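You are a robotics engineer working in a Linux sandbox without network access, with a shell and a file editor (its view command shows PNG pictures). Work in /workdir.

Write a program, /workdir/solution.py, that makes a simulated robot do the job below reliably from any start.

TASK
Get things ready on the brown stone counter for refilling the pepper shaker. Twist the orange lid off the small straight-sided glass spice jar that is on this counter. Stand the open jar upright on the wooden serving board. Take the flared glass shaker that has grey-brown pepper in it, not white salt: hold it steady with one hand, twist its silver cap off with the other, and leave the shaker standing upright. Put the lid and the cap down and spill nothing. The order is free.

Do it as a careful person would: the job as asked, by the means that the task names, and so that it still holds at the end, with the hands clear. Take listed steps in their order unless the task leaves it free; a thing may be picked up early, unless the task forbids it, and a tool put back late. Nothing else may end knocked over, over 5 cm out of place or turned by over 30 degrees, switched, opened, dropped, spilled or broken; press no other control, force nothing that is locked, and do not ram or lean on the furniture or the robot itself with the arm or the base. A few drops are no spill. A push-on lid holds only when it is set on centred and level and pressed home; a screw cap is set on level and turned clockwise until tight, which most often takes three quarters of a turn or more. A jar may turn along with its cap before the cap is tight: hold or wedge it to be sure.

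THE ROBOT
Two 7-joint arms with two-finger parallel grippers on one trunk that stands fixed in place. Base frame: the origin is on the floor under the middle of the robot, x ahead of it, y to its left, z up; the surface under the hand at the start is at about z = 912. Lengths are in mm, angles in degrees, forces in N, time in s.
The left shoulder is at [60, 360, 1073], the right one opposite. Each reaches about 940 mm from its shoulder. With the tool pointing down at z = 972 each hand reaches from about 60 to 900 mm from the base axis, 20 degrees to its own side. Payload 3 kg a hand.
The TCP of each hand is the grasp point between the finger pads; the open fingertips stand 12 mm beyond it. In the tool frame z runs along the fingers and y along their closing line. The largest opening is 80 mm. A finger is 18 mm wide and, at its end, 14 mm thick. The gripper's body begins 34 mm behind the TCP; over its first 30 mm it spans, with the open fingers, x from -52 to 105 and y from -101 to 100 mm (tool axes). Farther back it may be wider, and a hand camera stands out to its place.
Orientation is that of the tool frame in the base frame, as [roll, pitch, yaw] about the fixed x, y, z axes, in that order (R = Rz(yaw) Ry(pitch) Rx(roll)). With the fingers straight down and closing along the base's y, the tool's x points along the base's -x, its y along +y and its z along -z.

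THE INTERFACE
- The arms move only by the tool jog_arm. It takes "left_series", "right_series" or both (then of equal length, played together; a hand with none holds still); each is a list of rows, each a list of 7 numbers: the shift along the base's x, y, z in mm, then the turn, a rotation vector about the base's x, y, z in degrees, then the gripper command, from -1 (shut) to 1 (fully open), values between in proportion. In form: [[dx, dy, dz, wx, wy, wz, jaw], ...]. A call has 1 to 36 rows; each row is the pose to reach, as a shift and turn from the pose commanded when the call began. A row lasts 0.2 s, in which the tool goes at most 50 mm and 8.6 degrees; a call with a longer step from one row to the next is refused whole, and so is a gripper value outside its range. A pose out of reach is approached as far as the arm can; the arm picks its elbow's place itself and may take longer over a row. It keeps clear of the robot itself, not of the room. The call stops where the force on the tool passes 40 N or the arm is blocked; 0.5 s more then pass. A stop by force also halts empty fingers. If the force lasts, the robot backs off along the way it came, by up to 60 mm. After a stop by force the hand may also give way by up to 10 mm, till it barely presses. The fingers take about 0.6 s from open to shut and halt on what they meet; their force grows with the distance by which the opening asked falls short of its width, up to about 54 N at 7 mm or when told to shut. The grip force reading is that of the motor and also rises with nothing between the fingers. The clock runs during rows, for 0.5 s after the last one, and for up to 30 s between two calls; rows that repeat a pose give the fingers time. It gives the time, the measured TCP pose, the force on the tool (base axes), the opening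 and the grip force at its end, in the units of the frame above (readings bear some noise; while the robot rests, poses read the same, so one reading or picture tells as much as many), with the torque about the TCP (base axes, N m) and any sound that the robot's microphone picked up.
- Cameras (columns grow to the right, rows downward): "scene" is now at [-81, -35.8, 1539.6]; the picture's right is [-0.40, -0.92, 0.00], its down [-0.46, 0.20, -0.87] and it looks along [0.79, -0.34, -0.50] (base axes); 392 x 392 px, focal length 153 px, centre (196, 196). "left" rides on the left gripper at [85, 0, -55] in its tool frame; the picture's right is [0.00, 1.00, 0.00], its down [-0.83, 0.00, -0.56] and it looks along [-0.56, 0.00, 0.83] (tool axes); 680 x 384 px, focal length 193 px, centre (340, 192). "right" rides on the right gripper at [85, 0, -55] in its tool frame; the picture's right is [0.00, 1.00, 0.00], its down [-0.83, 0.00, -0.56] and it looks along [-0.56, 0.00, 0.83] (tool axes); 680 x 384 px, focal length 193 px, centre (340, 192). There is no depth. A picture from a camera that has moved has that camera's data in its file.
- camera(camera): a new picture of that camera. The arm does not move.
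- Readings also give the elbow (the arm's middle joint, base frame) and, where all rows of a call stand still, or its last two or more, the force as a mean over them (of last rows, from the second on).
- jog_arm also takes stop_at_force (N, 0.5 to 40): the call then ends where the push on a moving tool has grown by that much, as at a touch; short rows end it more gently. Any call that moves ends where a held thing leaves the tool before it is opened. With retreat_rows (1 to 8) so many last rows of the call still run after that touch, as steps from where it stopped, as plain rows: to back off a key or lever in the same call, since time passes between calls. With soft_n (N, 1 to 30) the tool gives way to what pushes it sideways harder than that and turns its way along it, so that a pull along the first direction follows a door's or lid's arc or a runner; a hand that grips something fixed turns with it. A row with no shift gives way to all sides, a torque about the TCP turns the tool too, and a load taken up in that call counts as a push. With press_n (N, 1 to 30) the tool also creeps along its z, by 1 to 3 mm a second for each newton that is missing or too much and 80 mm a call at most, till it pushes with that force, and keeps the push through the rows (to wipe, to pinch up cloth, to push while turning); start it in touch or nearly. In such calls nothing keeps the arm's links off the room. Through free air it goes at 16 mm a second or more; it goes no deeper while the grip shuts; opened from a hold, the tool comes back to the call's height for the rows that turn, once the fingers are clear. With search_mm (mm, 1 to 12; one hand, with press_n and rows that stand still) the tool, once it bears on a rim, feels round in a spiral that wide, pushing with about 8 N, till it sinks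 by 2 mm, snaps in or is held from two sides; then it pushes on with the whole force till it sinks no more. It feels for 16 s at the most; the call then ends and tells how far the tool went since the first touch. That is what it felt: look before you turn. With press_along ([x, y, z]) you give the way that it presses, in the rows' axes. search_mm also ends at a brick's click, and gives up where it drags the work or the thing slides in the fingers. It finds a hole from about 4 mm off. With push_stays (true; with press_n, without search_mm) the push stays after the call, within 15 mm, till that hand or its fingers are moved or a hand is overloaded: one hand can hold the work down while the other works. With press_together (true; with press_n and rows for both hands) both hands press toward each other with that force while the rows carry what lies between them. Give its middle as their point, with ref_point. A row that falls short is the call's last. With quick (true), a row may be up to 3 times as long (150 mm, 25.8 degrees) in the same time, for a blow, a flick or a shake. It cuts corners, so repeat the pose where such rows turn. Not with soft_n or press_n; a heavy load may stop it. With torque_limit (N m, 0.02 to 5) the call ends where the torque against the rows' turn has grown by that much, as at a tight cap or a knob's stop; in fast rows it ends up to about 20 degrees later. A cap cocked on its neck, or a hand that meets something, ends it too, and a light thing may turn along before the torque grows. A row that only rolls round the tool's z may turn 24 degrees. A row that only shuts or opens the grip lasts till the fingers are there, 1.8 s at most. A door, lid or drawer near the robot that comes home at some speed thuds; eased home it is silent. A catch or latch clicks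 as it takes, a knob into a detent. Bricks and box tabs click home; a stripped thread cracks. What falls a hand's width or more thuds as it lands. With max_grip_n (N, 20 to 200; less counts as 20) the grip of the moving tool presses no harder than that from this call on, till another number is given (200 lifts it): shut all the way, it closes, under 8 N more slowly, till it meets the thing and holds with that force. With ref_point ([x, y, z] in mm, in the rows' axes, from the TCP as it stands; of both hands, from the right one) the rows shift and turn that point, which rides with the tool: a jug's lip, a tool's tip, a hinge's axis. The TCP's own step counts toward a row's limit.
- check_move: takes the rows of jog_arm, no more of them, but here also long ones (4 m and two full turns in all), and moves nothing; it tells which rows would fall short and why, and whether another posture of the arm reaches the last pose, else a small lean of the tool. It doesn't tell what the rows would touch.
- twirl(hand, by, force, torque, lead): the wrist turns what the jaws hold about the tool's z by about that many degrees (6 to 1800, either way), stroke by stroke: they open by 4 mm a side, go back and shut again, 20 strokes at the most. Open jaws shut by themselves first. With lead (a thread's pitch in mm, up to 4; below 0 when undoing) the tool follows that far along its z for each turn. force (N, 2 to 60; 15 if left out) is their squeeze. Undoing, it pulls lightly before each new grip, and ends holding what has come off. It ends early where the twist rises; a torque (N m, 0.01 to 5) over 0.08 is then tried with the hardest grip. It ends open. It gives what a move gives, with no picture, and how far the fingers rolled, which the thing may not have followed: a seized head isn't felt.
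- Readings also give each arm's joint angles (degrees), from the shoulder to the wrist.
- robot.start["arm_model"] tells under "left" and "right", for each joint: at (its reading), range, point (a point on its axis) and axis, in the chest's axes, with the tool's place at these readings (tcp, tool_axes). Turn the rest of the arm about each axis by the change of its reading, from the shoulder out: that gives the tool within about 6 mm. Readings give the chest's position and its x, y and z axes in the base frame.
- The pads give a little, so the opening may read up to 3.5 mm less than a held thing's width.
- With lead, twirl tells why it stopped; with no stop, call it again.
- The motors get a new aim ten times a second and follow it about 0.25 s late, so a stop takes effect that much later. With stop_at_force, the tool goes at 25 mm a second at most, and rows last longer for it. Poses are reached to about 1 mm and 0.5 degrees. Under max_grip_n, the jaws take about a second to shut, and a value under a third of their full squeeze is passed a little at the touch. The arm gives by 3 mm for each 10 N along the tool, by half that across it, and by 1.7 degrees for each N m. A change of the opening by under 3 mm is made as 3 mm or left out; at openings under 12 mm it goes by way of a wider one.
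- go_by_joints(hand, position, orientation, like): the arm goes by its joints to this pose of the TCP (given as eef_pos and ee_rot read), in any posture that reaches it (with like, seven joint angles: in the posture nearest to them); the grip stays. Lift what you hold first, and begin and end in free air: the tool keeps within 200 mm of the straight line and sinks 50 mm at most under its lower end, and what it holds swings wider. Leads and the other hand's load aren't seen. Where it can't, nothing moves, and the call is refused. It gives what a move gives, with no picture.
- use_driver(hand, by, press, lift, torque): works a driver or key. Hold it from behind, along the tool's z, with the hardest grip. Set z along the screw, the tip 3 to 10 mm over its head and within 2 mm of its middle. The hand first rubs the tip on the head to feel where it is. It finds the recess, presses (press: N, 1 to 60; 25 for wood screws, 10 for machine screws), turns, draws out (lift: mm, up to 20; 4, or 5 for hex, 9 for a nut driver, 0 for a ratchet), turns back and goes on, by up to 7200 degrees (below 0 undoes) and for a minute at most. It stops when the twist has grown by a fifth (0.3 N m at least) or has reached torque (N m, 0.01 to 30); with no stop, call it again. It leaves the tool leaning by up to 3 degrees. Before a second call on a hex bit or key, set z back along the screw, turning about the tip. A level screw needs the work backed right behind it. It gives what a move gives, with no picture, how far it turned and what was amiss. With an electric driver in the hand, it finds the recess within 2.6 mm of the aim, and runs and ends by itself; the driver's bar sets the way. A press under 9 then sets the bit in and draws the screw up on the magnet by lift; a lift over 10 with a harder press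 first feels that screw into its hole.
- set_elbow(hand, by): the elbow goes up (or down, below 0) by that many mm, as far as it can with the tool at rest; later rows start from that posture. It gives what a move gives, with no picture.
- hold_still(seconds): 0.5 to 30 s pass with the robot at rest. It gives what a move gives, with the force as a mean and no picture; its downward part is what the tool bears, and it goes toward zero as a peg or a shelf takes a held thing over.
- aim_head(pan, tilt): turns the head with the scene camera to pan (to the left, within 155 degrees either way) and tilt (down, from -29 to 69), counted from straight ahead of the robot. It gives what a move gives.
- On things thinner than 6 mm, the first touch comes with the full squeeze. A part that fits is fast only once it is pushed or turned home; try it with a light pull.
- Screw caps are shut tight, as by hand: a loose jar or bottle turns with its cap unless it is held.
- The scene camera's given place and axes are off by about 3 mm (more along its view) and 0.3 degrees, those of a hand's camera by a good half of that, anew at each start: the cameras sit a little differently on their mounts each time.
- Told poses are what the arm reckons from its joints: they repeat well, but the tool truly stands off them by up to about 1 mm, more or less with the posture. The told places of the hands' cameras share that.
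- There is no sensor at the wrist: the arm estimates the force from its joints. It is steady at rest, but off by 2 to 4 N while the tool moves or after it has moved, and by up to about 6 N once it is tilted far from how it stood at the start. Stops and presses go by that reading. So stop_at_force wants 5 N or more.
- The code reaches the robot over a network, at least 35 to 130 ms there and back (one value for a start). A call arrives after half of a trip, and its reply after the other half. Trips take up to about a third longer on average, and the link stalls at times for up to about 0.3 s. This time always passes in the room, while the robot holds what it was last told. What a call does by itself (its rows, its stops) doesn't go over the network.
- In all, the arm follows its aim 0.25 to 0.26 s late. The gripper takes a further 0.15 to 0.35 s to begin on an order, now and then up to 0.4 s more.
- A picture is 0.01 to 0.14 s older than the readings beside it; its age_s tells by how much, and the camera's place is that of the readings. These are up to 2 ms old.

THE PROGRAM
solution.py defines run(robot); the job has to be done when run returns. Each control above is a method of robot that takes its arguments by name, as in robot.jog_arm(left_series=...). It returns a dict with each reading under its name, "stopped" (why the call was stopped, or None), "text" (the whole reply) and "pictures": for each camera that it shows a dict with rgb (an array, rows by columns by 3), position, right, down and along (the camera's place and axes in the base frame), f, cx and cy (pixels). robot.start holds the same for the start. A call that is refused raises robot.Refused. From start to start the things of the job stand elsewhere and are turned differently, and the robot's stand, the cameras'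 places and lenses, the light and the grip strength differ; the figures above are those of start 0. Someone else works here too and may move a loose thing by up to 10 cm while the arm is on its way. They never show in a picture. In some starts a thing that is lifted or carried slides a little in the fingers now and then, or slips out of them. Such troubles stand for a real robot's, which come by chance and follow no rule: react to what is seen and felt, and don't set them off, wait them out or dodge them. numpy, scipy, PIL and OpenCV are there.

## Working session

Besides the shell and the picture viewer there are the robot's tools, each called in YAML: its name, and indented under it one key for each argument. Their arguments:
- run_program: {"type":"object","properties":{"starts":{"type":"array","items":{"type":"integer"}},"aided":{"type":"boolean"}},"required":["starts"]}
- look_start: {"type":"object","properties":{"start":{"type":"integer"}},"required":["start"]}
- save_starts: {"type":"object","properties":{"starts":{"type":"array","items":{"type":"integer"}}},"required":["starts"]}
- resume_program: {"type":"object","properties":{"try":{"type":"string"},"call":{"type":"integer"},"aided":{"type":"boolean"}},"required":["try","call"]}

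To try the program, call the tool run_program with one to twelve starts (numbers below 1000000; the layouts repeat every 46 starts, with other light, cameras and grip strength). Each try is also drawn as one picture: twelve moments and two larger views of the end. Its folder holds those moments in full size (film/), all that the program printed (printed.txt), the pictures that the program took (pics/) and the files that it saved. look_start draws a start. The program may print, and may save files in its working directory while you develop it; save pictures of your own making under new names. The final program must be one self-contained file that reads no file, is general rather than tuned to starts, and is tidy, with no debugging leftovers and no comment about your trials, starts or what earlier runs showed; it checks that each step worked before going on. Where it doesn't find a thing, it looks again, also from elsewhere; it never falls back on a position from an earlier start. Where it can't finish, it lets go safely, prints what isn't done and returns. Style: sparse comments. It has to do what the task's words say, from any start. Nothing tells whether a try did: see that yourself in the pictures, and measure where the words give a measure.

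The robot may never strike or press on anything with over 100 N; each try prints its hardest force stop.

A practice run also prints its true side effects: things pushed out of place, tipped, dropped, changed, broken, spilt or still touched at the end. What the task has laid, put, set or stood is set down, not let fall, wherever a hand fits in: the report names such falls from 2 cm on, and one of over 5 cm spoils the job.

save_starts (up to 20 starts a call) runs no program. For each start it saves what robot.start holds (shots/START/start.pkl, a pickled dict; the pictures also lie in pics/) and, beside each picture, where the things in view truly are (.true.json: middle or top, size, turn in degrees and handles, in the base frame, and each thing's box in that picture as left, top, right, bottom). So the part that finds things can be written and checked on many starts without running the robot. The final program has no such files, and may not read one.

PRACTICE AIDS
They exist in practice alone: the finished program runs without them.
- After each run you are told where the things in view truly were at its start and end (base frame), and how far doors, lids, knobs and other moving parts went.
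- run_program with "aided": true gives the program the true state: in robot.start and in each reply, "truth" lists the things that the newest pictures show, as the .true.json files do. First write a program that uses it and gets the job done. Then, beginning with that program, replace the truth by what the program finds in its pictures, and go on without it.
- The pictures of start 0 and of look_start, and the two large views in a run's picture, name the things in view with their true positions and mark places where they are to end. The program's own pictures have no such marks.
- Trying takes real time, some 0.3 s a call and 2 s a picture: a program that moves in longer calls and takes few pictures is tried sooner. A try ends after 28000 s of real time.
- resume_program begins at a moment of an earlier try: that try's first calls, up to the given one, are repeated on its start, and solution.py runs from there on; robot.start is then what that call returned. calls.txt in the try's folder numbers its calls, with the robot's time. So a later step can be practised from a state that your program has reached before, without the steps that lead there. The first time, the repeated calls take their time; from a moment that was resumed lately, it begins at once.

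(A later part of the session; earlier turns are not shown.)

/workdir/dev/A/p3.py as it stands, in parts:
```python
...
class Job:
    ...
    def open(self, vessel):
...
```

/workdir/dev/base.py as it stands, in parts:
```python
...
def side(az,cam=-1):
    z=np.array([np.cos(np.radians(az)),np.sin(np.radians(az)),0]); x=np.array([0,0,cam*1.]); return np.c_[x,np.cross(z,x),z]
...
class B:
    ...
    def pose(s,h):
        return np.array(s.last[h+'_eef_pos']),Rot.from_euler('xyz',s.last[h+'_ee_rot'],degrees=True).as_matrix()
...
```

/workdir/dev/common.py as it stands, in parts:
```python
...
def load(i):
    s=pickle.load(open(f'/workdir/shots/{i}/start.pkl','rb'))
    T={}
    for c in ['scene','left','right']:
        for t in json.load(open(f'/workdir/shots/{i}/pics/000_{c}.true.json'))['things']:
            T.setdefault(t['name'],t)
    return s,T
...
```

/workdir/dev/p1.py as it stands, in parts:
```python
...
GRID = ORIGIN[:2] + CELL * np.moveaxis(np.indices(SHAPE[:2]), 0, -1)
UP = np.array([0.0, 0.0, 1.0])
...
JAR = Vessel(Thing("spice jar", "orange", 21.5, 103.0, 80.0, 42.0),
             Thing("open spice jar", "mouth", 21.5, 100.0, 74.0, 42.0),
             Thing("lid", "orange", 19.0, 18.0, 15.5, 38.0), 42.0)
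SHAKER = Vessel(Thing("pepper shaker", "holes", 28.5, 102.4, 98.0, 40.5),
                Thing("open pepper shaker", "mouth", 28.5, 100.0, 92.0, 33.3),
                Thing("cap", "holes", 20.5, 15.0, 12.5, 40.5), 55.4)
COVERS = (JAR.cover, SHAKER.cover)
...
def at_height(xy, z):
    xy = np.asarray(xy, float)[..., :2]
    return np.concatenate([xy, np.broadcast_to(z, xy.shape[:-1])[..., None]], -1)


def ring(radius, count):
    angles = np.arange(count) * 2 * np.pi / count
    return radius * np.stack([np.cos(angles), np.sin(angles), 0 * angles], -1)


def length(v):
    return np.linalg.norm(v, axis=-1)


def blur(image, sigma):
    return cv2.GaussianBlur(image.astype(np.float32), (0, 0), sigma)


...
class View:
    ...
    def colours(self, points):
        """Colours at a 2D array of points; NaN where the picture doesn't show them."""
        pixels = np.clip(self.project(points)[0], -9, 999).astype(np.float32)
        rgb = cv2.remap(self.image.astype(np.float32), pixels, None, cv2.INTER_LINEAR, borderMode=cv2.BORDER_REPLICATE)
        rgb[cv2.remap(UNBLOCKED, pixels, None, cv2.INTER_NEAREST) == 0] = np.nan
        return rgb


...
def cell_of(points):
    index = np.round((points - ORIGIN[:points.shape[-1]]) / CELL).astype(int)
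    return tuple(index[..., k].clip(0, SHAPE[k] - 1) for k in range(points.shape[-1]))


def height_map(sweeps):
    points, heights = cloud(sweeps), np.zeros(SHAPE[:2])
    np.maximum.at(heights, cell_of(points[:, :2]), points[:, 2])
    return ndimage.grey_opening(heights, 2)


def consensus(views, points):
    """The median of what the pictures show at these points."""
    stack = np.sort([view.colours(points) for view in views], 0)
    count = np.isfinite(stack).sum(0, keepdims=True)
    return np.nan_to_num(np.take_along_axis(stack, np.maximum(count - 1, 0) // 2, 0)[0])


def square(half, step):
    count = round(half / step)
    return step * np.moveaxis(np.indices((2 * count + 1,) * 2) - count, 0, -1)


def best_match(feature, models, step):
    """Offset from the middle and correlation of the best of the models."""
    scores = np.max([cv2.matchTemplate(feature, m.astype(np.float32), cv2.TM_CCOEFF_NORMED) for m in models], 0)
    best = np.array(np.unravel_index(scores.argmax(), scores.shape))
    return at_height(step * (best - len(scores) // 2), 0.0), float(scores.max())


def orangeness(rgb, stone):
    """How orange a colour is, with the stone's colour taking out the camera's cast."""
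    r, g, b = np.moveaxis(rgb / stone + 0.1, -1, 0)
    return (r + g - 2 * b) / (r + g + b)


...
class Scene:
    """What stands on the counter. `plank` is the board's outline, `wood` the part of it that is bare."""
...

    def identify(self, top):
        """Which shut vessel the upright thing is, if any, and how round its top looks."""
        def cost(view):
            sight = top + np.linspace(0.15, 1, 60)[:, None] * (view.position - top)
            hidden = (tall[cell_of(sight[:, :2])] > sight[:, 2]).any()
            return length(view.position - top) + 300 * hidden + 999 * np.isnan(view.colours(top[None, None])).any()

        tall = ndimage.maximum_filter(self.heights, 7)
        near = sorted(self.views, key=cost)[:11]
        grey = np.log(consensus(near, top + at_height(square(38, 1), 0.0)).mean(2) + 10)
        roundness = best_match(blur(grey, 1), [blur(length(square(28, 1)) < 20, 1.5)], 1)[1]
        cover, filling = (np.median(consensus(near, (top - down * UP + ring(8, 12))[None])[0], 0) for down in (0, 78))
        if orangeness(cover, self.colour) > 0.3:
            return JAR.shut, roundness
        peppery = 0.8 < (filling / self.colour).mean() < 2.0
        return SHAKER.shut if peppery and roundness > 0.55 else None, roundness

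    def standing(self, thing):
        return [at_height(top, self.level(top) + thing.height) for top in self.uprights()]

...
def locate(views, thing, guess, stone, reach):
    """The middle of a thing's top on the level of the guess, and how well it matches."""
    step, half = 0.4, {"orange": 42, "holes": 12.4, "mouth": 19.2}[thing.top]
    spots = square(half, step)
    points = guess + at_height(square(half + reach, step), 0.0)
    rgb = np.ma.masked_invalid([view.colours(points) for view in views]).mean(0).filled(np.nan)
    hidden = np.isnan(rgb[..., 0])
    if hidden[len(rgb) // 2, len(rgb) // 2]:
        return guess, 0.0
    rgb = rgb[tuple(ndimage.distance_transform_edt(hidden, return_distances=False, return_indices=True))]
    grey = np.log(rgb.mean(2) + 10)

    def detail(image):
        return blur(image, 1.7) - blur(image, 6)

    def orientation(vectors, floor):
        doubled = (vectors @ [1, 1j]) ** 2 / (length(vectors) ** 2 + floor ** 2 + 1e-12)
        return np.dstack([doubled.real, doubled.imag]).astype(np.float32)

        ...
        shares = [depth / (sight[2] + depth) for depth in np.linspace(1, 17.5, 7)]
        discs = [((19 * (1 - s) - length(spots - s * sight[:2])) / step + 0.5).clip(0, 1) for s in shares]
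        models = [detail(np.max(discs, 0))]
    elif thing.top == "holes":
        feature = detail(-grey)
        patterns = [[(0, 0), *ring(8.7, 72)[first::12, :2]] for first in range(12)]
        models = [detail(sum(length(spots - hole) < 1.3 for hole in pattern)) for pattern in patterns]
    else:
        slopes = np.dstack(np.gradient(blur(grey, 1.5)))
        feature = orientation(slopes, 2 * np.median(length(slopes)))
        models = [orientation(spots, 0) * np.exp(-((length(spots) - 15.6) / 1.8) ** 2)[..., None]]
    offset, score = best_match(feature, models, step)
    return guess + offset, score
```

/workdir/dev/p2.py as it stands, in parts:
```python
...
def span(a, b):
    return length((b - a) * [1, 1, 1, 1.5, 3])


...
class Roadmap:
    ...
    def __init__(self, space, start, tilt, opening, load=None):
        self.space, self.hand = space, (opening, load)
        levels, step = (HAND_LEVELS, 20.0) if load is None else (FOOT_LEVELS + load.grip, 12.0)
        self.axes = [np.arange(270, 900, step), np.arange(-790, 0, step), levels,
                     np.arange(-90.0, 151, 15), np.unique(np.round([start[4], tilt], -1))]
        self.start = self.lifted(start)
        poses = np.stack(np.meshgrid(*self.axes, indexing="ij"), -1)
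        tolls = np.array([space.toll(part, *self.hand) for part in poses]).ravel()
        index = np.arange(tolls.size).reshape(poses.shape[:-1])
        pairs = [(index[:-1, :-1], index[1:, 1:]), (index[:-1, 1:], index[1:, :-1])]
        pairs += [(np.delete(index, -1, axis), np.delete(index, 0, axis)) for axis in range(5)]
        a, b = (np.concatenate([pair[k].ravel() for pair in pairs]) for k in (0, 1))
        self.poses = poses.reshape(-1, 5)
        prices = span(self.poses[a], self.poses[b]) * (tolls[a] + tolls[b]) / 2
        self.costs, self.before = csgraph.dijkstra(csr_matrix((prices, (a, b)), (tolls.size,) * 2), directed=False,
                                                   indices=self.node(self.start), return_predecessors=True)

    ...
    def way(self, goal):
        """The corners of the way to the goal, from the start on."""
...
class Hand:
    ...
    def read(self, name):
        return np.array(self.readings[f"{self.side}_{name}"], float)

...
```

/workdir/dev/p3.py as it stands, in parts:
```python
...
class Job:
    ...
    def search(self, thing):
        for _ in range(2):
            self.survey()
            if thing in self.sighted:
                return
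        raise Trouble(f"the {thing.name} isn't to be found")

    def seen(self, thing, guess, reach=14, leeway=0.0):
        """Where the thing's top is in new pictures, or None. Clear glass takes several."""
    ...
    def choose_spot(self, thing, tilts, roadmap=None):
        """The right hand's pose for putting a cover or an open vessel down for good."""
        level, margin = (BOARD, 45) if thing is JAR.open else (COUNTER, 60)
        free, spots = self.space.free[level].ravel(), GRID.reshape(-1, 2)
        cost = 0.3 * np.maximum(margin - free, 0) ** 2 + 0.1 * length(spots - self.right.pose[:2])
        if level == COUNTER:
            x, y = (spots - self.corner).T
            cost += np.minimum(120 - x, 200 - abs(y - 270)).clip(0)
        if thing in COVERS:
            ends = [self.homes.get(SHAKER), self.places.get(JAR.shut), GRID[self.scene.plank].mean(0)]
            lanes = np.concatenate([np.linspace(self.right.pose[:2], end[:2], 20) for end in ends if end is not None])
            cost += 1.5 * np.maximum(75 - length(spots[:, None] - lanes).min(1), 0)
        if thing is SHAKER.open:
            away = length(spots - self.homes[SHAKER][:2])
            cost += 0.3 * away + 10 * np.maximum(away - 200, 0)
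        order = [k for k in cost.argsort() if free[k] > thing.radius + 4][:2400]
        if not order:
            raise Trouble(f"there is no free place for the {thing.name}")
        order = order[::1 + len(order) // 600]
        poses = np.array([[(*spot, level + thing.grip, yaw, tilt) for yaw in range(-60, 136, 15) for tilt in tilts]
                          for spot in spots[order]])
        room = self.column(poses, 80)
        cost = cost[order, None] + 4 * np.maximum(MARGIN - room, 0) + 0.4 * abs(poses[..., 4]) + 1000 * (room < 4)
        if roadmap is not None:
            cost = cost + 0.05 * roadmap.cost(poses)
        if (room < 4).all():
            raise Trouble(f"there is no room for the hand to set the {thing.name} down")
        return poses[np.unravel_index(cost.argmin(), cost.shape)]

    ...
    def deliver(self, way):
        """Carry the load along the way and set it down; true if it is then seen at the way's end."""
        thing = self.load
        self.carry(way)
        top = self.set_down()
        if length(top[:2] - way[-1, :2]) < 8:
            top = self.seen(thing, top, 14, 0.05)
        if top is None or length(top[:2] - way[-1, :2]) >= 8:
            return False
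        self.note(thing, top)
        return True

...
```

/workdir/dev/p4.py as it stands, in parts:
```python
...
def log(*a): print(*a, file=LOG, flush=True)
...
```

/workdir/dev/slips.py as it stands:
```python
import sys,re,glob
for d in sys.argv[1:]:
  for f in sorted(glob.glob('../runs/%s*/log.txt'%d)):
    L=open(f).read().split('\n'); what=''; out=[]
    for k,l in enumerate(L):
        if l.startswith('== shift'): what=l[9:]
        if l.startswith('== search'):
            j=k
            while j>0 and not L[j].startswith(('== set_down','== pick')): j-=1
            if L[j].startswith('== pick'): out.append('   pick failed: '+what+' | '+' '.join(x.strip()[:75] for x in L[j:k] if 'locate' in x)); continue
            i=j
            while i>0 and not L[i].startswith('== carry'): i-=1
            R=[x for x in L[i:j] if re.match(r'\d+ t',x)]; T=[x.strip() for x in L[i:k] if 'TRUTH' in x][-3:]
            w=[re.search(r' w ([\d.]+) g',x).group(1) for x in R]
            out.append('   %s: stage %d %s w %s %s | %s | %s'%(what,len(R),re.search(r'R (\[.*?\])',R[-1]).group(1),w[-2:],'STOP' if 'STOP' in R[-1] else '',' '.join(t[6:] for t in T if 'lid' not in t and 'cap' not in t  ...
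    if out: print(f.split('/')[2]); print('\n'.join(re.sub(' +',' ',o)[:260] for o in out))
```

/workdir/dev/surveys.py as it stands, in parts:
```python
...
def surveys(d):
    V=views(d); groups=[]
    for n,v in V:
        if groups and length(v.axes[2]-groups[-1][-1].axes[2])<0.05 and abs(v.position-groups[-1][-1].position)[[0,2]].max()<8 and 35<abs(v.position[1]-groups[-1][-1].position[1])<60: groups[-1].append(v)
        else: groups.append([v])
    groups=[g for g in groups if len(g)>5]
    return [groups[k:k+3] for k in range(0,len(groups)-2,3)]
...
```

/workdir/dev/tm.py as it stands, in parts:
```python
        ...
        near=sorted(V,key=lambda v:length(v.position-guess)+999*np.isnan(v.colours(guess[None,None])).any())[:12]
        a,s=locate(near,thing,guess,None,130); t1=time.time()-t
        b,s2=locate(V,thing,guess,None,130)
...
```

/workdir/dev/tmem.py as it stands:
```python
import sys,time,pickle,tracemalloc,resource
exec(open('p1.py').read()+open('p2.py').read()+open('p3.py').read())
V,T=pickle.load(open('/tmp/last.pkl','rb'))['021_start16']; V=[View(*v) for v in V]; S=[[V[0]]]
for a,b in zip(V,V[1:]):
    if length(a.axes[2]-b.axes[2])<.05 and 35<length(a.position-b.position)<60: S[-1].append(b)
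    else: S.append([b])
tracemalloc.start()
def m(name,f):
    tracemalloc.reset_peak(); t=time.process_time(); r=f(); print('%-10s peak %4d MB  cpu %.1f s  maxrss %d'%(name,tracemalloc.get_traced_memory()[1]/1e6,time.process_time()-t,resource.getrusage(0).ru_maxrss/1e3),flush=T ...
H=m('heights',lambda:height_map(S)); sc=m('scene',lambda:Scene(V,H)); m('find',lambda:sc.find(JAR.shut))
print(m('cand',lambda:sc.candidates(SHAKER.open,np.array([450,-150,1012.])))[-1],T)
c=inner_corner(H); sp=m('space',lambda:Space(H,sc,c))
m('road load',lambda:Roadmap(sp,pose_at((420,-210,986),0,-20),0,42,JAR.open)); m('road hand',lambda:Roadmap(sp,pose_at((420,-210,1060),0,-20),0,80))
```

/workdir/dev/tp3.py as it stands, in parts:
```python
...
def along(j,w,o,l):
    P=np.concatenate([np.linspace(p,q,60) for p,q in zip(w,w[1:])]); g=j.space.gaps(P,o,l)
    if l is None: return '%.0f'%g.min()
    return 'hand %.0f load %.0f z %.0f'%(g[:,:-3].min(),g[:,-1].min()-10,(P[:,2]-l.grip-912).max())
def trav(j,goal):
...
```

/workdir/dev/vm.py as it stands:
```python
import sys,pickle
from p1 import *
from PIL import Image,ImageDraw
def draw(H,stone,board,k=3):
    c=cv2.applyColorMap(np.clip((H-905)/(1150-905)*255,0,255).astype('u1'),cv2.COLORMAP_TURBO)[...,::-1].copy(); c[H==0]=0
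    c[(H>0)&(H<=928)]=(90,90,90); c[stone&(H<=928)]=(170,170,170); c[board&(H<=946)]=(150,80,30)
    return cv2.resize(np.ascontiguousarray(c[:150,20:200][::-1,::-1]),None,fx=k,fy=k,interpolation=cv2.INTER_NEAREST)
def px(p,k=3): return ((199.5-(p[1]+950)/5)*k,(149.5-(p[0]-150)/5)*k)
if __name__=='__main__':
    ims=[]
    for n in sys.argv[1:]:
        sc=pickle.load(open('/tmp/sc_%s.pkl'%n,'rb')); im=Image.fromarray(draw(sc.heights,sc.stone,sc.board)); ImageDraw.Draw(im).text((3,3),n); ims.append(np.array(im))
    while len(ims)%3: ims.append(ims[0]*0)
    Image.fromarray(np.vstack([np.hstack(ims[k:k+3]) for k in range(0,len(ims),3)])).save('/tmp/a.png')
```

```bash
cd /workdir/dev; python3 - <<'EOF'
import re,glob
for d in sorted(glob.glob('../runs/02[014]_*')):
    L=open(d+'/log.txt').read(); out=[]
    for blk in L.split('== set_down')[1:]:
        m=re.search(r'locate \(\(\[.*?\]\), ([0-9.]+)\) (.*?) moved ([0-9.]+)',blk.split('\n==')[0])
        out.append('%s %s/%.2f'%(m[2].replace('pepper ','').replace('spice ','').replace('open ','o'),m[3],float(m[1])) if m else '--')
    print(d[8:].replace('start',''),' | '.join(out))
EOF
grep -n "corner" ../runs/024_start129/log.txt | cut -c1-330; python3 slips.py 024; grep -h "ELBOW.* q " ../runs/024_start{95,128,108}/log.txt | cut -c1-160
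```

```text
020_0 -- | jar 0.4/0.88 | lid 2.4/0.81 | ojar 0.9/0.26 | shaker 0.4/0.79 | cap 2.8/0.76 | oshaker 2.9/0.41
020_3 
020_33 jar 0.4/0.88 | lid 2.8/0.84 | ojar 1.3/0.40 | shaker 1.1/0.78 | cap 0.9/0.80 | oshaker 2.0/0.35
020_40 jar 0.9/0.88 | lid 1.1/0.85 | -- | ojar 5.7/0.20 | -- | shaker 0.8/0.80 | cap 2.3/0.76 | oshaker 3.8/0.35
021_11 jar 0.6/0.81 | lid 2.0/0.78 | ojar 1.4/0.30 | shaker 0.4/0.82 | cap 2.7/0.69 | oshaker 3.8/0.32
021_12 jar 0.4/0.83 | lid 0.6/0.83 | ojar 2.0/0.23 | shaker 0.9/0.73 | cap 0.9/0.71 | oshaker 1.4/0.35
021_14 jar 0.9/0.87 | lid 1.3/0.81 | ojar 2.8/0.28 | shaker 0.4/0.79 | cap 1.2/0.81 | oshaker 3.2/0.38
021_16 shaker 0.4/0.79 | cap 4.5/0.78 | oshaker 1.3/0.37 | jar 0.0/0.88 | lid 1.8/0.86 | ojar 1.4/0.26
021_17 jar 0.0/0.84 | lid 3.1/0.86 | ojar 0.9/0.26 | shaker 1.3/0.72 | cap 2.9/0.79 | oshaker 1.8/0.24
021_22 jar 1.1/0.84 | lid 0.9/0.83 | ojar 1.6/0.23 | shaker 0.6/0.76 | cap 1.1/0.70 | oshaker 3.3/0.45
021_26 shaker 0.4/0.78 | cap 2.0/0.68 | oshaker 3.2/0.45 | jar 0.4/0.87 | lid 2.6/0.85 | ojar 2.4/0.22
021_3 jar 0.6/0.80 | lid 3.0/0.83 | ojar 1.8/0.27 | shaker 1.6/0.83 | shaker 0.6/0.79
021_34 jar 0.0/0.77 | lid 3.6/0.76 | ojar 1.4/0.27 | shaker 0.6/0.76 | cap 2.6/0.74 | oshaker 2.6/0.24
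021_36 jar 1.3/0.82 | lid 1.3/0.84 | ojar 1.6/0.30 | shaker 1.4/0.77 | cap 0.4/0.82 | --
021_42 jar 0.9/0.87 | lid 2.2/0.84 | -- | ojar 1.4/0.34 | shaker 0.0/0.76 | cap 2.2/0.75 | oshaker 3.6/0.31
021_45 jar 0.4/0.86 | lid 0.6/0.83 | ojar 2.6/0.24 | shaker 0.4/0.78 | cap 0.6/0.71 | oshaker 2.6/0.38
024_100 jar 0.6/0.88 | lid 2.0/0.87 | ojar 6.8/0.22 | shaker 0.6/0.80 | cap 2.2/0.75 | oshaker 0.9/0.39
024_102 jar 0.8/0.86 | lid 2.0/0.78 | ojar 1.2/0.26 | shaker 0.4/0.81 | cap 0.9/0.78 | oshaker 1.7/0.34
024_107 jar 0.4/0.84 | lid 2.0/0.78 | ojar 2.0/0.26 | shaker 0.8/0.80 | cap 2.0/0.77 | oshaker 0.9/0.40
024_108 shaker 0.6/0.70 | cap 3.7/0.66 | oshaker 0.9/0.41 | jar 0.4/0.87 | lid 1.6/0.84 | ojar 1.3/0.23
024_110 jar 0.6/0.86 | lid 0.9/0.85 | ojar 1.8/0.33 | shaker 0.6/0.80 | cap 3.4/0.84 | oshaker 2.9/0.40
024_128 jar 1.2/0.79 | lid 1.8/0.87 | ojar 3.4/0.25 | shaker 0.9/0.76 | cap 2.2/0.82 | oshaker 1.6/0.19
024_129 jar 0.4/0.88 | lid 3.6/0.85 | ojar 2.8/0.30 | shaker 0.6/0.82 | cap 4.0/0.79 | oshaker 5.3/0.30
024_135 shaker 0.0/0.78 | cap 2.7/0.74 | oshaker 0.0/0.30 | jar 0.4/0.89 | lid 2.0/0.83 | ojar 1.6/0.21
024_94 jar 0.4/0.89 | lid 8.8/0.74
024_95 -- | jar 0.6/0.84 | lid 2.4/0.84 | ojar 1.6/0.33 | shaker 2.7/0.72 | cap 0.9/0.70 | -- | oshaker 2.3/0.37
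024_96 jar 0.4/0.84 | lid 1.6/0.83 | ojar 2.0/0.32 | shaker 0.8/0.75 | cap 3.2/0.71 | oshaker 2.0/0.46
024_98 jar 0.9/0.87 | lid 3.2/0.83 | ojar 4.5/0.30 | shaker 0.9/0.76 | cap 3.6/0.73 | oshaker 2.0/0.50
10:   corner [ 372.5 -485. ] {'spice jar': array([ 432.8,  -36.8, 1015. ]), 'pepper shaker': array([ 542.6, -404.7, 1014.4])}
137:   corner [ 372.5 -485. ] {'pepper shaker UNSEEN': array([ 542.6, -404.7, 1014.4]), 'open spice jar': array([ 698.3, -145.3, 1032. ]), 'lid': array([ 575.6, -155.5,  930. ])}
146:   corner [ 372.5 -485. ] {'pepper shaker': array([ 542.9, -403. , 1014.4]), 'open spice jar': array([ 698.3, -145.3, 1032. ]), 'lid': array([ 575.6, -153.9,  930. ])}
267:   corner [ 372.5 -485. ] {'open spice jar': array([ 698.3, -145.3, 1032. ]), 'lid': array([ 575.4, -155.2,  930. ]), 'open pepper shaker': array([ 537.9, -401. , 1012. ]), 'cap': array([ 568.5, -312.5,  927. ])}
024_start94
 spice jar: stage 4 [480.1, -285.1, 934.5] w ['37.8', '37.8'] | | 3. , -290.6, 930. ]), 0.7425605654716492) lid moved 8.8 0.0s 3. , 1015. ]), 0.10490372031927109) spice jar moved 8.0 0.1s
024_start95
 spice jar: stage 2 [519.4, -185.8, 999.9] w ['41.1', '38.5'] | 83 spice jar [ 524. -186. 962. 1.] | 
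 open pepper shaker: stage 7 [545.8, -406.0, 1032.1] w ['34.0', '0.0'] STOP | 373 pepper shaker [ 487. -354. 982. 3.] 374 pepper shaker [ 523. -378. 983. 3.] 375 pepper shaker [ 539. -402. 961. 0.] | 
   ELBOW 5 q [ -27  -47  112  134 -110   42 -183] -> q [ -41  -31  127  135 -116   57 -190] [-52.0, 175.0, 1318.0] 
   ELBOW 211 q [ -39  -33  125  135 -114   56 -189] -> q [ -42  -30  128  135 -115   58 -190] [-48.1, 175.0, 1319.0] 
   ELBOW 368 q [ -40  -32  126  135 -114   56 -190] -> q [ -43  -30  129  135 -115   58 -191] [-46.0, 175.0, 1319.8] 
   ELBOW 5 q [ -28  -47  112  134 -109   42 -184] -> q [ -40  -32  126  135 -115   57 -190] [-54.9, 174.9, 1316.0] 
   ELBOW 126 q [ -41  -31  127  135 -115   57 -190] -> q [ -41  -31  127  135 -115   57 -190] [-52.8, 173.9, 1317.1] 
   ELBOW 275 q [ -40  -32  126  135 -114   56 -190] -> q [ -42  -31  128  135 -115   57 -191] [-49.0, 173.8, 1317.9] 
   ELBOW 5 q [ -28  -47  112  134 -110   43 -183] -> q [ -42  -31  127  135 -116   57 -189] [-51.0, 174.0, 1317.0] 
   ELBOW 126 q [ -40  -32  126  135 -115   56 -189] -> q [ -43  -30  129  135 -117   58 -190] [-45.0, 174.0, 1321.1] 
   ELBOW 263 q [ -42  -31  127  135 -116   57 -190] -> q [ -42  -31  127  135 -116   57 -190] [-48.7, 175.0, 1319.1] 
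```

```bash
cd /workdir/dev; python3 - <<'EOF'
def sub(f,a,b):
    s=open(f).read(); assert s.count(a)==1,(f,a,s.count(a)); open(f,'w').write(s.replace(a,b))
sub('p1.py','''    rgb = np.ma.masked_invalid([view.colours(points) for view in views]).mean(0).filled(np.nan)
    hidden = np.isnan(rgb[..., 0])
    if hidden[len(rgb) // 2, len(rgb) // 2]:
        return guess, 0.0
    rgb = rgb[tuple(ndimage.distance_transform_edt(hidden, return_distances=False, return_indices=True))]
''','''    total = count = 0
    for view in views:
        rgb = view.colours(points)
        total, count = total + np.nan_to_num(rgb), count + np.isfinite(rgb[..., :1])
    if not count[len(count) // 2, len(count) // 2]:
        return guess, 0.0
    nearest = tuple(ndimage.distance_transform_edt(count[..., 0] == 0, return_distances=False, return_indices=True))
    rgb = total[nearest] / count[nearest]
''')
sub('p1.py','''    step, half = 0.4, {"orange": 42, "holes": 12.4, "mouth": 19.2}[thing.top]
''','''    step, half = 0.4 if reach < 50 else 0.8, {"orange": 42, "holes": 12.4, "mouth": 19.2}[thing.top]
''')
sub('p1.py','blur(grey, 1.5)','blur(grey, 0.6 / step)')
sub('p2.py','''        index = np.arange(tolls.size).reshape(poses.shape[:-1])
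''','''        index = np.arange(tolls.size, dtype=np.int32).reshape(poses.shape[:-1])
''')
sub('p2.py','''        a, b = (np.concatenate([pair[k].ravel() for pair in pairs]) for k in (0, 1))
        self.poses = poses.reshape(-1, 5)
        prices = span(self.poses[a], self.poses[b]) * (tolls[a] + tolls[b]) / 2
''','''        self.poses = poses.reshape(-1, 5)
        prices = [span(self.poses[a], self.poses[b]) * (tolls[a] + tolls[b]) / 2 for a, b in pairs]
        a, b, prices = (np.concatenate(parts, None) for parts in (*zip(*pairs), prices))
''')
sub('p3.py','''            lanes = np.concatenate([np.linspace(self.right.pose[:2], end[:2], 20) for end in ends if end is not None])
            cost += 1.5 * np.maximum(75 - length(spots[:, None] - lanes).min(1), 0)
''','''            detours = [length(spots - here) + length(spots - end[:2]) - length(here - end[:2]) for end in ends if end is not None]
            cost += np.maximum(130 - np.min(detours, 0), 0)
''')
sub('p3.py','''        free, spots = self.space.free[level].ravel(), GRID.reshape(-1, 2)
        cost = 0.3 * np.maximum(margin - free, 0) ** 2 + 0.1 * length(spots - self.right.pose[:2])
''','''        free, spots, here = self.space.free[level].ravel(), GRID.reshape(-1, 2), self.right.pose[:2]
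        cost = 0.3 * np.maximum(margin - free, 0) ** 2 + 0.1 * length(spots - here)
''')
sub('p3.py','''        if length(top[:2] - way[-1, :2]) < 8:
            top = self.seen(thing, top, 14, 0.05)
        if top is None or length(top[:2] - way[-1, :2]) >= 8:
            return False
''','''        top = self.seen(thing, top, 14, 0.05) if length(top[:2] - way[-1, :2]) < 8 else None
        if top is None or thing not in COVERS and length(top[:2] - way[-1, :2]) > 8:
            return False
''')
EOF
python3 tmem.py; sed -i 's/^        near=sorted.*//; s/^        a,s=locate(near,thing,guess,None,130); t1=time.time()-t//; s/,.near err.*t1),/,/' tm.py; python3 tm.py | grep shaker
python3 sv.py 024_start129:1; python3 - <<'EOF'
import pickle
from p1 import *
np.set_printoptions(precision=0,suppress=True,linewidth=200)
sc=pickle.load(open('/tmp/sc_024_129_1.pkl','rb'))
for t in sc.standing(SHAKER.shut): k,r=sc.identify(t); print(t,k and k.name,r)
i,j=cell_of(np.array([541,-401.])); print(np.maximum(sc.heights[i-7:i+8,j-7:j+8]-912,0))
EOF
```

```text
heights    peak  160 MB  cpu 6.6 s  maxrss 423
scene      peak  201 MB  cpu 2.6 s  maxrss 423
find       peak    4 MB  cpu 0.2 s  maxrss 423
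cand       peak   18 MB  cpu 0.7 s  maxrss 423
[ 490.8 -188.4 1012. ] {'spice jar': array([ 636., -111.,  982.,    0.]), 'pepper shaker': array([ 490., -191.,  962.,    0.])}
space      peak   67 MB  cpu 0.4 s  maxrss 423
road load  peak  198 MB  cpu 2.3 s  maxrss 423
road hand  peak   84 MB  cpu 0.6 s  maxrss 423
020_start0 pepper shaker [ 539. -270. 1012.] all err 2.6 s 0.63
020_start33 pepper shaker [ 470. -150. 1012.] all err 0.9 s 0.59
020_start40 pepper shaker [ 406. -551. 1012.] all err 3.2 s 0.55
021_start11 pepper shaker [ 361. -550. 1012.] all err 2.2 s 0.44
021_start12 pepper shaker [ 385. -516. 1012.] all err 2.5 s 0.52
021_start14 pepper shaker [ 399. -479. 1012.] all err 0.5 s 0.62
021_start16 pepper shaker [ 490. -191. 1012.] all err 2.5 s 0.61
021_start17 pepper shaker [ 656. -495. 1012.] all err 1.5 s 0.61
021_start22 pepper shaker [ 590. -255. 1012.] all err 3.2 s 0.60
021_start26 pepper shaker [ 626. -270. 1012.] all err 0.9 s 0.64
021_start34 pepper shaker [ 640. -530. 1012.] all err 0.9 s 0.54
021_start42 pepper shaker [ 509. -525. 1012.] all err 2.8 s 0.60
021_start45 pepper shaker [ 625. -375. 1012.] all err 3.3 s 0.61
[ 378. -778. 1014.] None 0.0476672500371933
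[ 385. -628. 1014.] None 0.4855425953865051
[ 542. -403. 1014.] None 0.9659140706062317
[ 702. -145. 1034.] None 0.41061100363731384
[ 720. -340. 1034.] None 0.6991481184959412
[ 756.   64. 1014.] None 0.24427594244480133
[[ 11.  11.   9.  11.  11.  11.   5.  12.  12.  11.   6.   6.   6.  11.  11.]
 [  7.   7.   7.   7.   7.   7.   8.  14.  14.   7.  13.  13.  10.  10.  10.]
 [ 11.  11.  10.  10.   9.  15.  38.  38.  38.  33.  18.  17.  10.  10.  10.]
 [ 12.  13.  17.  31.  90. 103. 104. 104.  97.  51.  39.  25.  12.  12.   9.]
 [ 12.  13.  92. 104. 104. 106. 106. 104. 105. 106. 106.  43.  18.  12.  12.]
 [ 16.  96. 103. 106. 106. 107. 107. 107. 107. 107. 107. 106.  42.  12.  12.]
 [ 16.  97. 106. 108. 108. 108. 107. 107. 107. 107. 107. 107.  49.  16.  12.]
 [  8. 102. 107. 110. 110. 110. 108. 108. 108. 110. 110. 108.  49.  17.  11.]
 [ 12. 102. 107. 110. 110. 110. 108. 109. 109. 110. 110. 109.  98.  18.  12.]
 [ 14.  98. 107. 108. 110. 110. 110. 109. 109. 110. 110. 109.  98.  18.  13.]
 [ 14.  97. 106. 106. 107. 110. 110. 108. 108. 108. 108. 108.  45.  15.  13.]
 [ 14.  97. 100. 103. 107. 107. 106. 106. 106. 106. 102.  45.  16.  11.  11.]
 [  7.  13.  86.  90.  91.  94.  96.  96.  92.  92.  37.  36.  12.  11.  10.]
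 [  3.  11.  20.  21.  21.   0.   0.  24.  24.  18.  13.  12.  11.  11.  10.]
 [  6.   5.   9.   9.   6.   8.  10.  11.  11.  10.  10.   9.   9.   8.   8.]]
```

```bash
cd /workdir/dev; cat > tcol.py <<'EOF'
import re,glob,pickle,sys,os
from surveys import *
from multiprocessing import Pool
def one(d):
    L=open(d+'/log.txt').read(); out=[]
    for k,S in enumerate(surveys(d)[:2]):
        f='/tmp/sc_%s_%s_%d.pkl'%(d[8:11],d.split('start')[1],k)
        if not os.path.exists(f) or 'plank' not in pickle.load(open(f,'rb')).__dict__:
            pickle.dump(Scene(sum(S,[]),height_map(S)),open(f,'wb'))
        out.append(f)
    return out
if __name__=='__main__':
    cv2.setNumThreads(1)
    print(sum(Pool(2).map(one,sorted(glob.glob('../runs/021_*')+glob.glob('../runs/024_*'))),[]).__len__())
EOF
time python3 tcol.py; df -h /tmp | tail -1
```

```text
48
/dev/vda        252G  8.1G   74G  10% /
real	4m50.347s
user	8m20.344s
sys	0m55.011s
```

```bash
cd /workdir/dev; cat > tcol2.py <<'EOF'
import re,glob,pickle,sys,os
from p1 import *
from PIL import Image
np.set_printoptions(precision=2,suppress=True,linewidth=200)
rows=[]
for f in sorted(glob.glob('/tmp/sc_02[14]_*_[01].pkl')):
    _,r,s,k=f[:-4].split('_'); L=open('../runs/%s_start%s/log.txt'%(r,s)).read(); sc=pickle.load(open(f,'rb'))
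    first=re.search(r'== shift (.*)',L)[1]
    T={n:np.array(re.search(r'TRUTH \d+ %s \[(.*?)\]'%n,L)[1].split(),float) for n in('spice jar','pepper shaker')}
    out='%s_%s_%s'%(r,s,k); tall=ndimage.maximum_filter(sc.heights,7)
    for top in sc.standing(SHAKER.shut):
        def cost(view):
            sight = top + np.linspace(0.15, 1, 60)[:, None] * (view.position - top)
            hidden = (tall[cell_of(sight[:, :2])] > sight[:, 2]).any()
            return length(view.position - top) + 300 * hidden + 999 * np.isnan(view.colours(top[None, None])).any()
        near = sorted(sc.views, key=cost)[:11]; kind,rd=sc.identify(top)
        cover, filling = (np.median(consensus(near, (top - down * UP + ring(8, 12))[None])[0], 0) for down in (0, 78))
        n=[n for n in T if length(T[n][:2]-top[:2])<15 and not(k=='1' and n==first)]
        tag='PEP' if n==['pepper shaker'] else 'JAR' if n else 'salt' if top[2]>1020 and rd>.55 and (filling/sc.colour).mean()>1.5 else 'x' if rd>.5 or kind else None
        if tag=='JAR': out+=' JAR o%.2f'%orangeness(cover,sc.colour)
        elif tag: out+=' %s r%.2f f%.2f o%.2f%s'%(tag,rd,(filling/sc.colour).mean(),orangeness(cover,sc.colour),'!' if (kind is not None)!=(tag=='PEP') else '')
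    print(out,'stone %.0f'%sc.colour.mean(),flush=True)
EOF
python3 tcol2.py
```

```text
021_11_0 PEP r0.93 f1.60 o-0.15 JAR o0.60 salt r0.67 f2.73 o-0.10 stone 47
021_11_1 PEP r0.93 f1.53 o-0.15 salt r0.67 f2.72 o-0.10 stone 46
021_12_0 JAR o0.59 PEP r0.96 f1.54 o-0.14 salt r0.95 f2.53 o-0.14 stone 46
021_12_1 PEP r0.95 f1.67 o-0.14 salt r0.94 f2.41 o-0.14 stone 47
021_14_0 JAR o0.61 PEP r0.95 f1.48 o-0.15 salt r0.68 f2.65 o-0.09 stone 42
021_14_1 PEP r0.96 f1.49 o-0.15 salt r0.67 f2.66 o-0.07 stone 41
021_16_0 PEP r0.92 f1.60 o-0.15 JAR o0.59 salt r0.61 f2.59 o-0.08 stone 59
021_16_1 JAR o0.59 salt r0.60 f2.75 o-0.08 stone 60
021_17_0 JAR o0.60 PEP r0.84 f1.41 o-0.07 stone 53
021_17_1 PEP r0.81 f1.38 o-0.07 stone 53
021_22_0 JAR o0.62 PEP r0.82 f1.50 o-0.09 salt r0.56 f2.49 o-0.08 stone 52
021_22_1 PEP r0.83 f1.46 o-0.10 salt r0.59 f2.33 o-0.08 stone 51
021_26_0 PEP r0.91 f1.49 o-0.12 JAR o0.68 salt r0.58 f2.49 o-0.08 stone 57
021_26_1 x r0.74 f1.36 o-0.13! JAR o0.67 salt r0.65 f2.61 o-0.08 stone 58
021_34_0 JAR o0.64 PEP r0.84 f1.52 o-0.07 salt r0.77 f2.74 o-0.08 stone 56
021_34_1 PEP r0.83 f1.49 o-0.08 salt r0.76 f2.75 o-0.09 stone 57
021_36_0 JAR o0.64 salt r0.95 f2.79 o-0.20 PEP r0.86 f1.49 o-0.09 stone 34
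021_36_1 salt r0.91 f2.91 o-0.18 PEP r0.84 f1.53 o-0.09 stone 35
021_3_0 JAR o0.63 salt r0.82 f2.50 o-0.13 PEP r0.76 f1.43 o-0.07 stone 46
021_3_1 salt r0.84 f2.47 o-0.14 PEP r0.78 f1.33 o-0.07 stone 47
021_42_0 JAR o0.64 PEP r0.96 f1.50 o-0.11 salt r0.66 f2.58 o-0.08 stone 54
021_42_1 PEP r0.96 f1.59 o-0.13 salt r0.73 f2.65 o-0.08 stone 54
021_45_0 JAR o0.59 PEP r0.90 f1.40 o-0.09 x r0.52 f2.39 o-0.08 stone 58
021_45_1 PEP r0.92 f1.42 o-0.10 salt r0.58 f2.39 o-0.07 stone 60
024_100_0 JAR o0.60 PEP r0.90 f1.46 o-0.08 salt r0.66 f2.48 o-0.07 stone 56
024_100_1 PEP r0.89 f1.40 o-0.06 salt r0.73 f2.42 o-0.08 stone 56
024_102_0 JAR o0.65 PEP r0.95 f1.73 o-0.15 salt r0.59 f2.53 o-0.11 stone 49
024_102_1 PEP r0.97 f1.69 o-0.16 salt r0.56 f2.53 o-0.11 stone 47
024_107_0 JAR o0.65 PEP r0.96 f1.73 o-0.17 salt r0.59 f2.84 o-0.11 stone 39
024_107_1 PEP r0.97 f1.70 o-0.18 x r0.51 f2.74 o-0.11 stone 39
024_108_0 PEP r0.90 f1.57 o-0.15 JAR o0.58 x r0.54 f2.62 o-0.08 stone 54
024_108_1 JAR o0.59 x r0.83 f1.56 o0.02! x r0.50 f2.72 o-0.08 stone 53
024_110_0 PEP r0.93 f1.60 o-0.14 JAR o0.62 salt r0.68 f2.52 o-0.09 stone 54
024_110_1 PEP r0.94 f1.52 o-0.14 salt r0.70 f2.45 o-0.08 stone 54
024_128_0 JAR o0.61 salt r0.95 f2.66 o-0.17 PEP r0.87 f1.45 o-0.08 stone 44
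024_128_1 salt r0.91 f2.84 o-0.17 PEP r0.86 f1.50 o-0.07 stone 44
024_129_0 JAR o0.63 PEP r0.97 f1.46 o-0.12 salt r0.64 f2.51 o-0.07 stone 50
024_129_1 PEP r0.97 f2.12 o-0.12! salt r0.70 f2.50 o-0.06 stone 49
024_135_0 PEP r0.96 f1.50 o-0.12 JAR o0.69 salt r0.64 f2.48 o-0.08 stone 49
024_135_1 x r0.80 f1.36 o-0.08! JAR o0.69 salt r0.69 f2.59 o-0.08 stone 49
024_94_0 PEP r0.96 f1.53 o-0.13 JAR o0.62 salt r0.56 f2.63 o-0.11 stone 49
024_94_1 PEP r0.97 f1.59 o-0.15 salt r0.61 f2.70 o-0.09 stone 48
024_95_0 JAR o0.61 salt r0.77 f2.41 o-0.13 PEP r0.77 f1.35 o-0.08 stone 54
024_95_1 x r0.51 f1.21 o-0.20 x r0.94 f1.49 o0.60! salt r0.83 f2.43 o-0.13 PEP r0.75 f1.34 o-0.07 stone 53
024_96_0 PEP r0.94 f1.63 o-0.16 JAR o0.61 stone 49
024_96_1 x r0.50 f1.15 o-0.21 PEP r0.96 f1.60 o-0.15 stone 49
024_98_0 JAR o0.60 PEP r0.94 f1.63 o-0.16 stone 46
024_98_1 PEP r0.95 f1.66 o-0.15 x r0.50 f2.68 o-0.10 stone 47
```

```bash
cd /workdir/dev; cat > tcol3.py <<'EOF'
import re,glob,pickle,sys,os
from p1 import *
np.set_printoptions(precision=2,suppress=True,linewidth=200)
R={}
for f in sorted(glob.glob('/tmp/sc_02[14]_*_[01].pkl')):
    _,r,s,k=f[:-4].split('_'); L=open('../runs/%s_start%s/log.txt'%(r,s)).read(); sc=pickle.load(open(f,'rb'))
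    first=re.search(r'== shift (.*)',L)[1]
    T={n:np.array(re.search(r'TRUTH \d+ %s \[(.*?)\]'%n,L)[1].split(),float) for n in('spice jar','pepper shaker','wooden serving board')}
    import json
    J=json.load(open(glob.glob('../shots/%d/**/*scene*.true.json'%(int(s)%46),recursive=True)[0])); J=J.get('things',J) if isinstance(J,dict) else J
    T.update({o['name']:np.array(o['centre']) for o in J if o['name']=='salt shaker'})
    tall=ndimage.maximum_filter(sc.heights,7)
    for top in sc.standing(SHAKER.shut):
        n=[n for n in T if 'shaker' in n and length(T[n][:2]-top[:2])<15 and not(k=='1' and n==first)]
        if not n: continue
        def nearest(p,steep):
          def cost(view):
            sight = top + np.linspace(0.15, 1, 60)[:, None] * (view.position - top)
            hidden = (tall[cell_of(sight[:, :2])] > sight[:, 2]).any()
            d=view.position-top
            return length(d) + 300 * hidden + 999 * np.isnan(view.colours(p[None, None])).any()+300*(length(d[:2])<steep*d[2])
          return sorted(sc.views, key=cost)[:11]
        v=[]
        for steep,down in ((0,78),(.4,78),(.55,78),(.7,78),(.55,70),(.55,86)):
            p=top-down*UP; v.append((np.median(consensus(nearest(p,steep),(p+ring(8,12))[None])[0],0)/sc.colour).mean())
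        R.setdefault(n[0],[]).append(v)
for n,v in R.items(): v=np.sort(v,0); print(n,len(v)); print(v[[0,1,len(v)//2,-2,-1]])
EOF
python3 tcol3.py
```

```text
pepper shaker 44
[[1.34 1.34 1.34 1.34 1.33 1.21]
 [1.34 1.34 1.34 1.34 1.36 1.27]
 [1.52 1.49 1.51 1.51 1.51 1.5 ]
 [1.73 1.62 1.67 1.69 1.72 1.63]
 [1.73 1.63 1.69 1.69 1.75 1.63]]
salt shaker 28
[[2.33 2.33 2.33 2.33 2.36 2.27]
 [2.41 2.38 2.45 2.45 2.5  2.39]
 [2.53 2.56 2.61 2.67 2.63 2.58]
 [2.84 3.11 3.11 3.15 3.09 3.08]
 [2.91 3.13 3.13 3.15 3.12 3.09]]
```

```bash
cd /workdir/dev; python3 - <<'EOF'
s=open('p1.py').read()
a=s.index('    def identify(self, top):'); b=s.index('    def standing(self')
s=s[:a]+'''    def best_views(self, top, point, slant=0.0):
        """The nearest pictures that show a point of an upright thing, at least so much from the side."""
        def cost(view):
            way = view.position - top
            sight = top + np.linspace(0.15, 1, 60)[:, None] * way
            hidden = (tall[cell_of(sight[:, :2])] > sight[:, 2]).any() or length(way[:2]) < slant * way[2]
            return length(way) + 300 * hidden + 999 * np.isnan(view.colours(point[None, None])).any()

        tall = ndimage.maximum_filter(self.heights, 7)
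        return sorted(self.views, key=cost)[:11]

    def identify(self, top):
        """Which shut vessel the upright thing is, if any, and how round its top looks."""
        def colour(point, slant):
            return np.median(consensus(self.best_views(top, point, slant), (point + ring(8, 12))[None])[0], 0)

        grey = np.log(consensus(self.best_views(top, top), top + at_height(square(38, 1), 0.0)).mean(2) + 10)
        roundness = best_match(blur(grey, 1), [blur(length(square(28, 1)) < 20, 1.5)], 1)[1]
        if orangeness(colour(top, 0.0), self.colour) > 0.3:
            return JAR.shut, roundness
        peppery = 0.8 < (colour(top - 78 * UP, 0.4) / self.colour).mean() < 2.0
        return SHAKER.shut if peppery and roundness > 0.55 else None, roundness

'''+s[b:]
open('p1.py','w').write(s)
EOF
python3 tcol2.py | grep '!'; (python3 tp3.py $(seq 0 2 45) > /tmp/tpa.txt 2>&1 &  python3 tp3.py $(seq 1 2 45) > /tmp/tpb.txt 2>&1; wait) ; cat > tpsum.py <<'EOF'
import re
L=open('/tmp/tpa.txt').readlines()+open('/tmp/tpb.txt').readlines(); print(len(L),'lines')
for l in L:
    if 'TROUBLE' in l or '|' not in l: print(l.strip()); continue
    r=[int(x) for x in re.findall(r'(?: r|hand |in )(-?\d+)',l)]; z=[int(x) for x in re.findall(r' z (\d+)',l)]; ld=[int(x) for x in re.findall(r'load (-?\d+)',l)]
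    if min(r)<9 or min(ld[1:])<4 or max(z)>30 or ' cap ' in l and max(z)>10: print(l.strip())
EOF
python3 tpsum.py
```

```text
021_26_1 x r0.74 f1.36 o-0.13! JAR o0.67 salt r0.65 f2.61 o-0.08 stone 58
024_108_1 JAR o0.59 x r0.83 f1.56 o0.02! x r0.50 f2.72 o-0.08 stone 53
024_135_1 x r0.80 f1.36 o-0.08! JAR o0.69 salt r0.69 f2.59 o-0.08 stone 49
024_95_1 x r0.51 f1.21 o-0.20 x r0.94 f1.49 o0.60! salt r0.83 f2.43 o-0.13 PEP r0.75 f1.34 o-0.07 stone 53
92 lines
10 lid hold 47,-210,28 c15 g 40,0 r28 in 28 | hand 28 load 21 z 7 | cov hand 8 load 8 r27 | back -30,0 r19 in 28 | hand 22 load 3 z 28 r28 free 40 8s
22 lid hold 47,-210,28 c18 g 30,0 r28 in 28 | hand 28 load 21 z 7 | cov hand 11 load 7 r28 | back 150,-20 r19 in 28 | hand 19 load 5 z 66 r24 free 38 7s
24 lid hold 47,-210,28 c12 g 40,0 r28 in 28 | hand 28 load 11 z 7 | cov hand 6 load 28 r28 | back -30,0 r19 in 28 | hand 22 load 10 z 28 r22 free 31 7s
36 cap hold 38,-160,24 c79 g 0,0 r28 in 19 | hand 22 load 9 z 28 | cov hand 15 load 9 r28 | back 0,0 r28 in 19 | hand 22 load 3 z 28 r28 free 87 away 1 14s
40 cap hold 47,-210,28 c48 g 80,-10 r27 in 26 | hand 17 load 10 z 28 | cov hand 15 load 12 r28 | back 0,0 r28 in 28 | hand 14 load 11 z 7 r28 free 62 away 185 13s
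3 cap hold 47,-210,28 c45 g 110,-20 r26 in 22 | hand 18 load 10 z 28 | cov hand 15 load 11 r19 | back 0,0 r28 in 28 | hand 28 load 15 z 28 r26 free 78 away 199 13s
15 lid hold 47,-210,28 c1 g 20,0 r28 in 28 | hand 28 load 26 z 7 | cov hand 7 load 7 r28 | back -30,0 r19 in 28 | hand 18 load 11 z 28 r28 free 47 7s
33 cap hold 47,-210,28 c11 g 10,0 r28 in 28 | hand 28 load 14 z 7 | cov hand 15 load 2 r28 | back 0,0 r28 in 28 | hand 28 load 11 z 7 r28 free 58 away 184 12s
```

```bash
cd /workdir/dev
sed -i "s/    return 'hand %.0f load/    k=np.unravel_index(g[:,:-3].argmin(),g[:,:-3].shape)\n    if g[:,:-3].min()<10: print('   tight part',k[1],'at',P[k[0]],'ball',placed(hand_balls(o),P[k[0]],POINTING_DOWN)[min(k[1],26)],'way',w.round().tolist())\n    return 'hand %.0f load/" tp3.py; python3 tp3.py 24 15 10 | cut -c1-300
```

```text
   tight part 12 at [ 486. -214.  979.  135.    0.] ball [ 427. -273. 1034.] way [[369.0, -210.0, 1040.0, 136.0, 0.0], [438.0, -214.0, 1040.0, 135.0, 0.0], [522.0, -214.0, 934.0, 135.0, 0.0], [522.0, -322.0, 934.0, 135.0, 0.0], [500.0, -350.0, 934.0, 135.0, 0.0]]
24 lid hold 47,-210,28 c12 g 40,0 r28 in 28 | hand 28 load 11 z 7 | cov hand 6 load 28 r28 | back -30,0 r19 in 28 | hand 22 load 10 z 28 r22 free 31 7s
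24 cap hold 47,-210,28 c10 g 10,0 r28 in 28 | hand 28 load 19 z 7 | cov hand 15 load 15 r28 | back 0,0 r28 in 28 | hand 28 load 19 z 7 r28 free 62 away 63 12s
   tight part 0 at [ 521. -313. 1009.  105.    0.] ball [ 602. -291. 1064.] way [[419.0, -210.0, 1040.0, 133.0, 0.0], [450.0, -250.0, 1040.0, 135.0, 0.0], [558.0, -346.0, 994.0, 90.0, 0.0], [635.0, -385.0, 934.0, 75.0, 0.0]]
15 lid hold 47,-210,28 c1 g 20,0 r28 in 28 | hand 28 load 26 z 7 | cov hand 7 load 7 r28 | back -30,0 r19 in 28 | hand 18 load 11 z 28 r28 free 47 7s
15 cap hold 47,-210,28 c22 g -10,0 r28 in 28 | hand 28 load 19 z 7 | cov hand 15 load 15 r28 | back 0,0 r28 in 22 | hand 28 load 19 z 7 r28 free 60 away 17 12s
   tight part 12 at [ 561. -158.  968.  148.    0.] ball [ 516. -229. 1023.] way [[469.0, -210.0, 1040.0, 130.0, 0.0], [510.0, -250.0, 1040.0, 135.0, 0.0], [570.0, -142.0, 956.0, 150.0, 0.0], [570.0, -106.0, 956.0, 150.0, 0.0], [618.0, -82.0, 934.0, 105.0, 0.0], [620.0, -80.0, 934.0, 90.0, 0.0]]
10 lid hold 47,-210,28 c15 g 40,0 r28 in 28 | hand 28 load 21 z 7 | cov hand 8 load 8 r27 | back -30,0 r19 in 28 | hand 22 load 3 z 28 r28 free 40 7s
10 cap hold 47,-210,28 c18 g 0,0 r28 in 28 | hand 28 load 19 z 7 | cov hand 15 load 16 r28 | back 0,0 r28 in 28 | hand 28 load 19 z 7 r28 free 58 away 26 12s
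```

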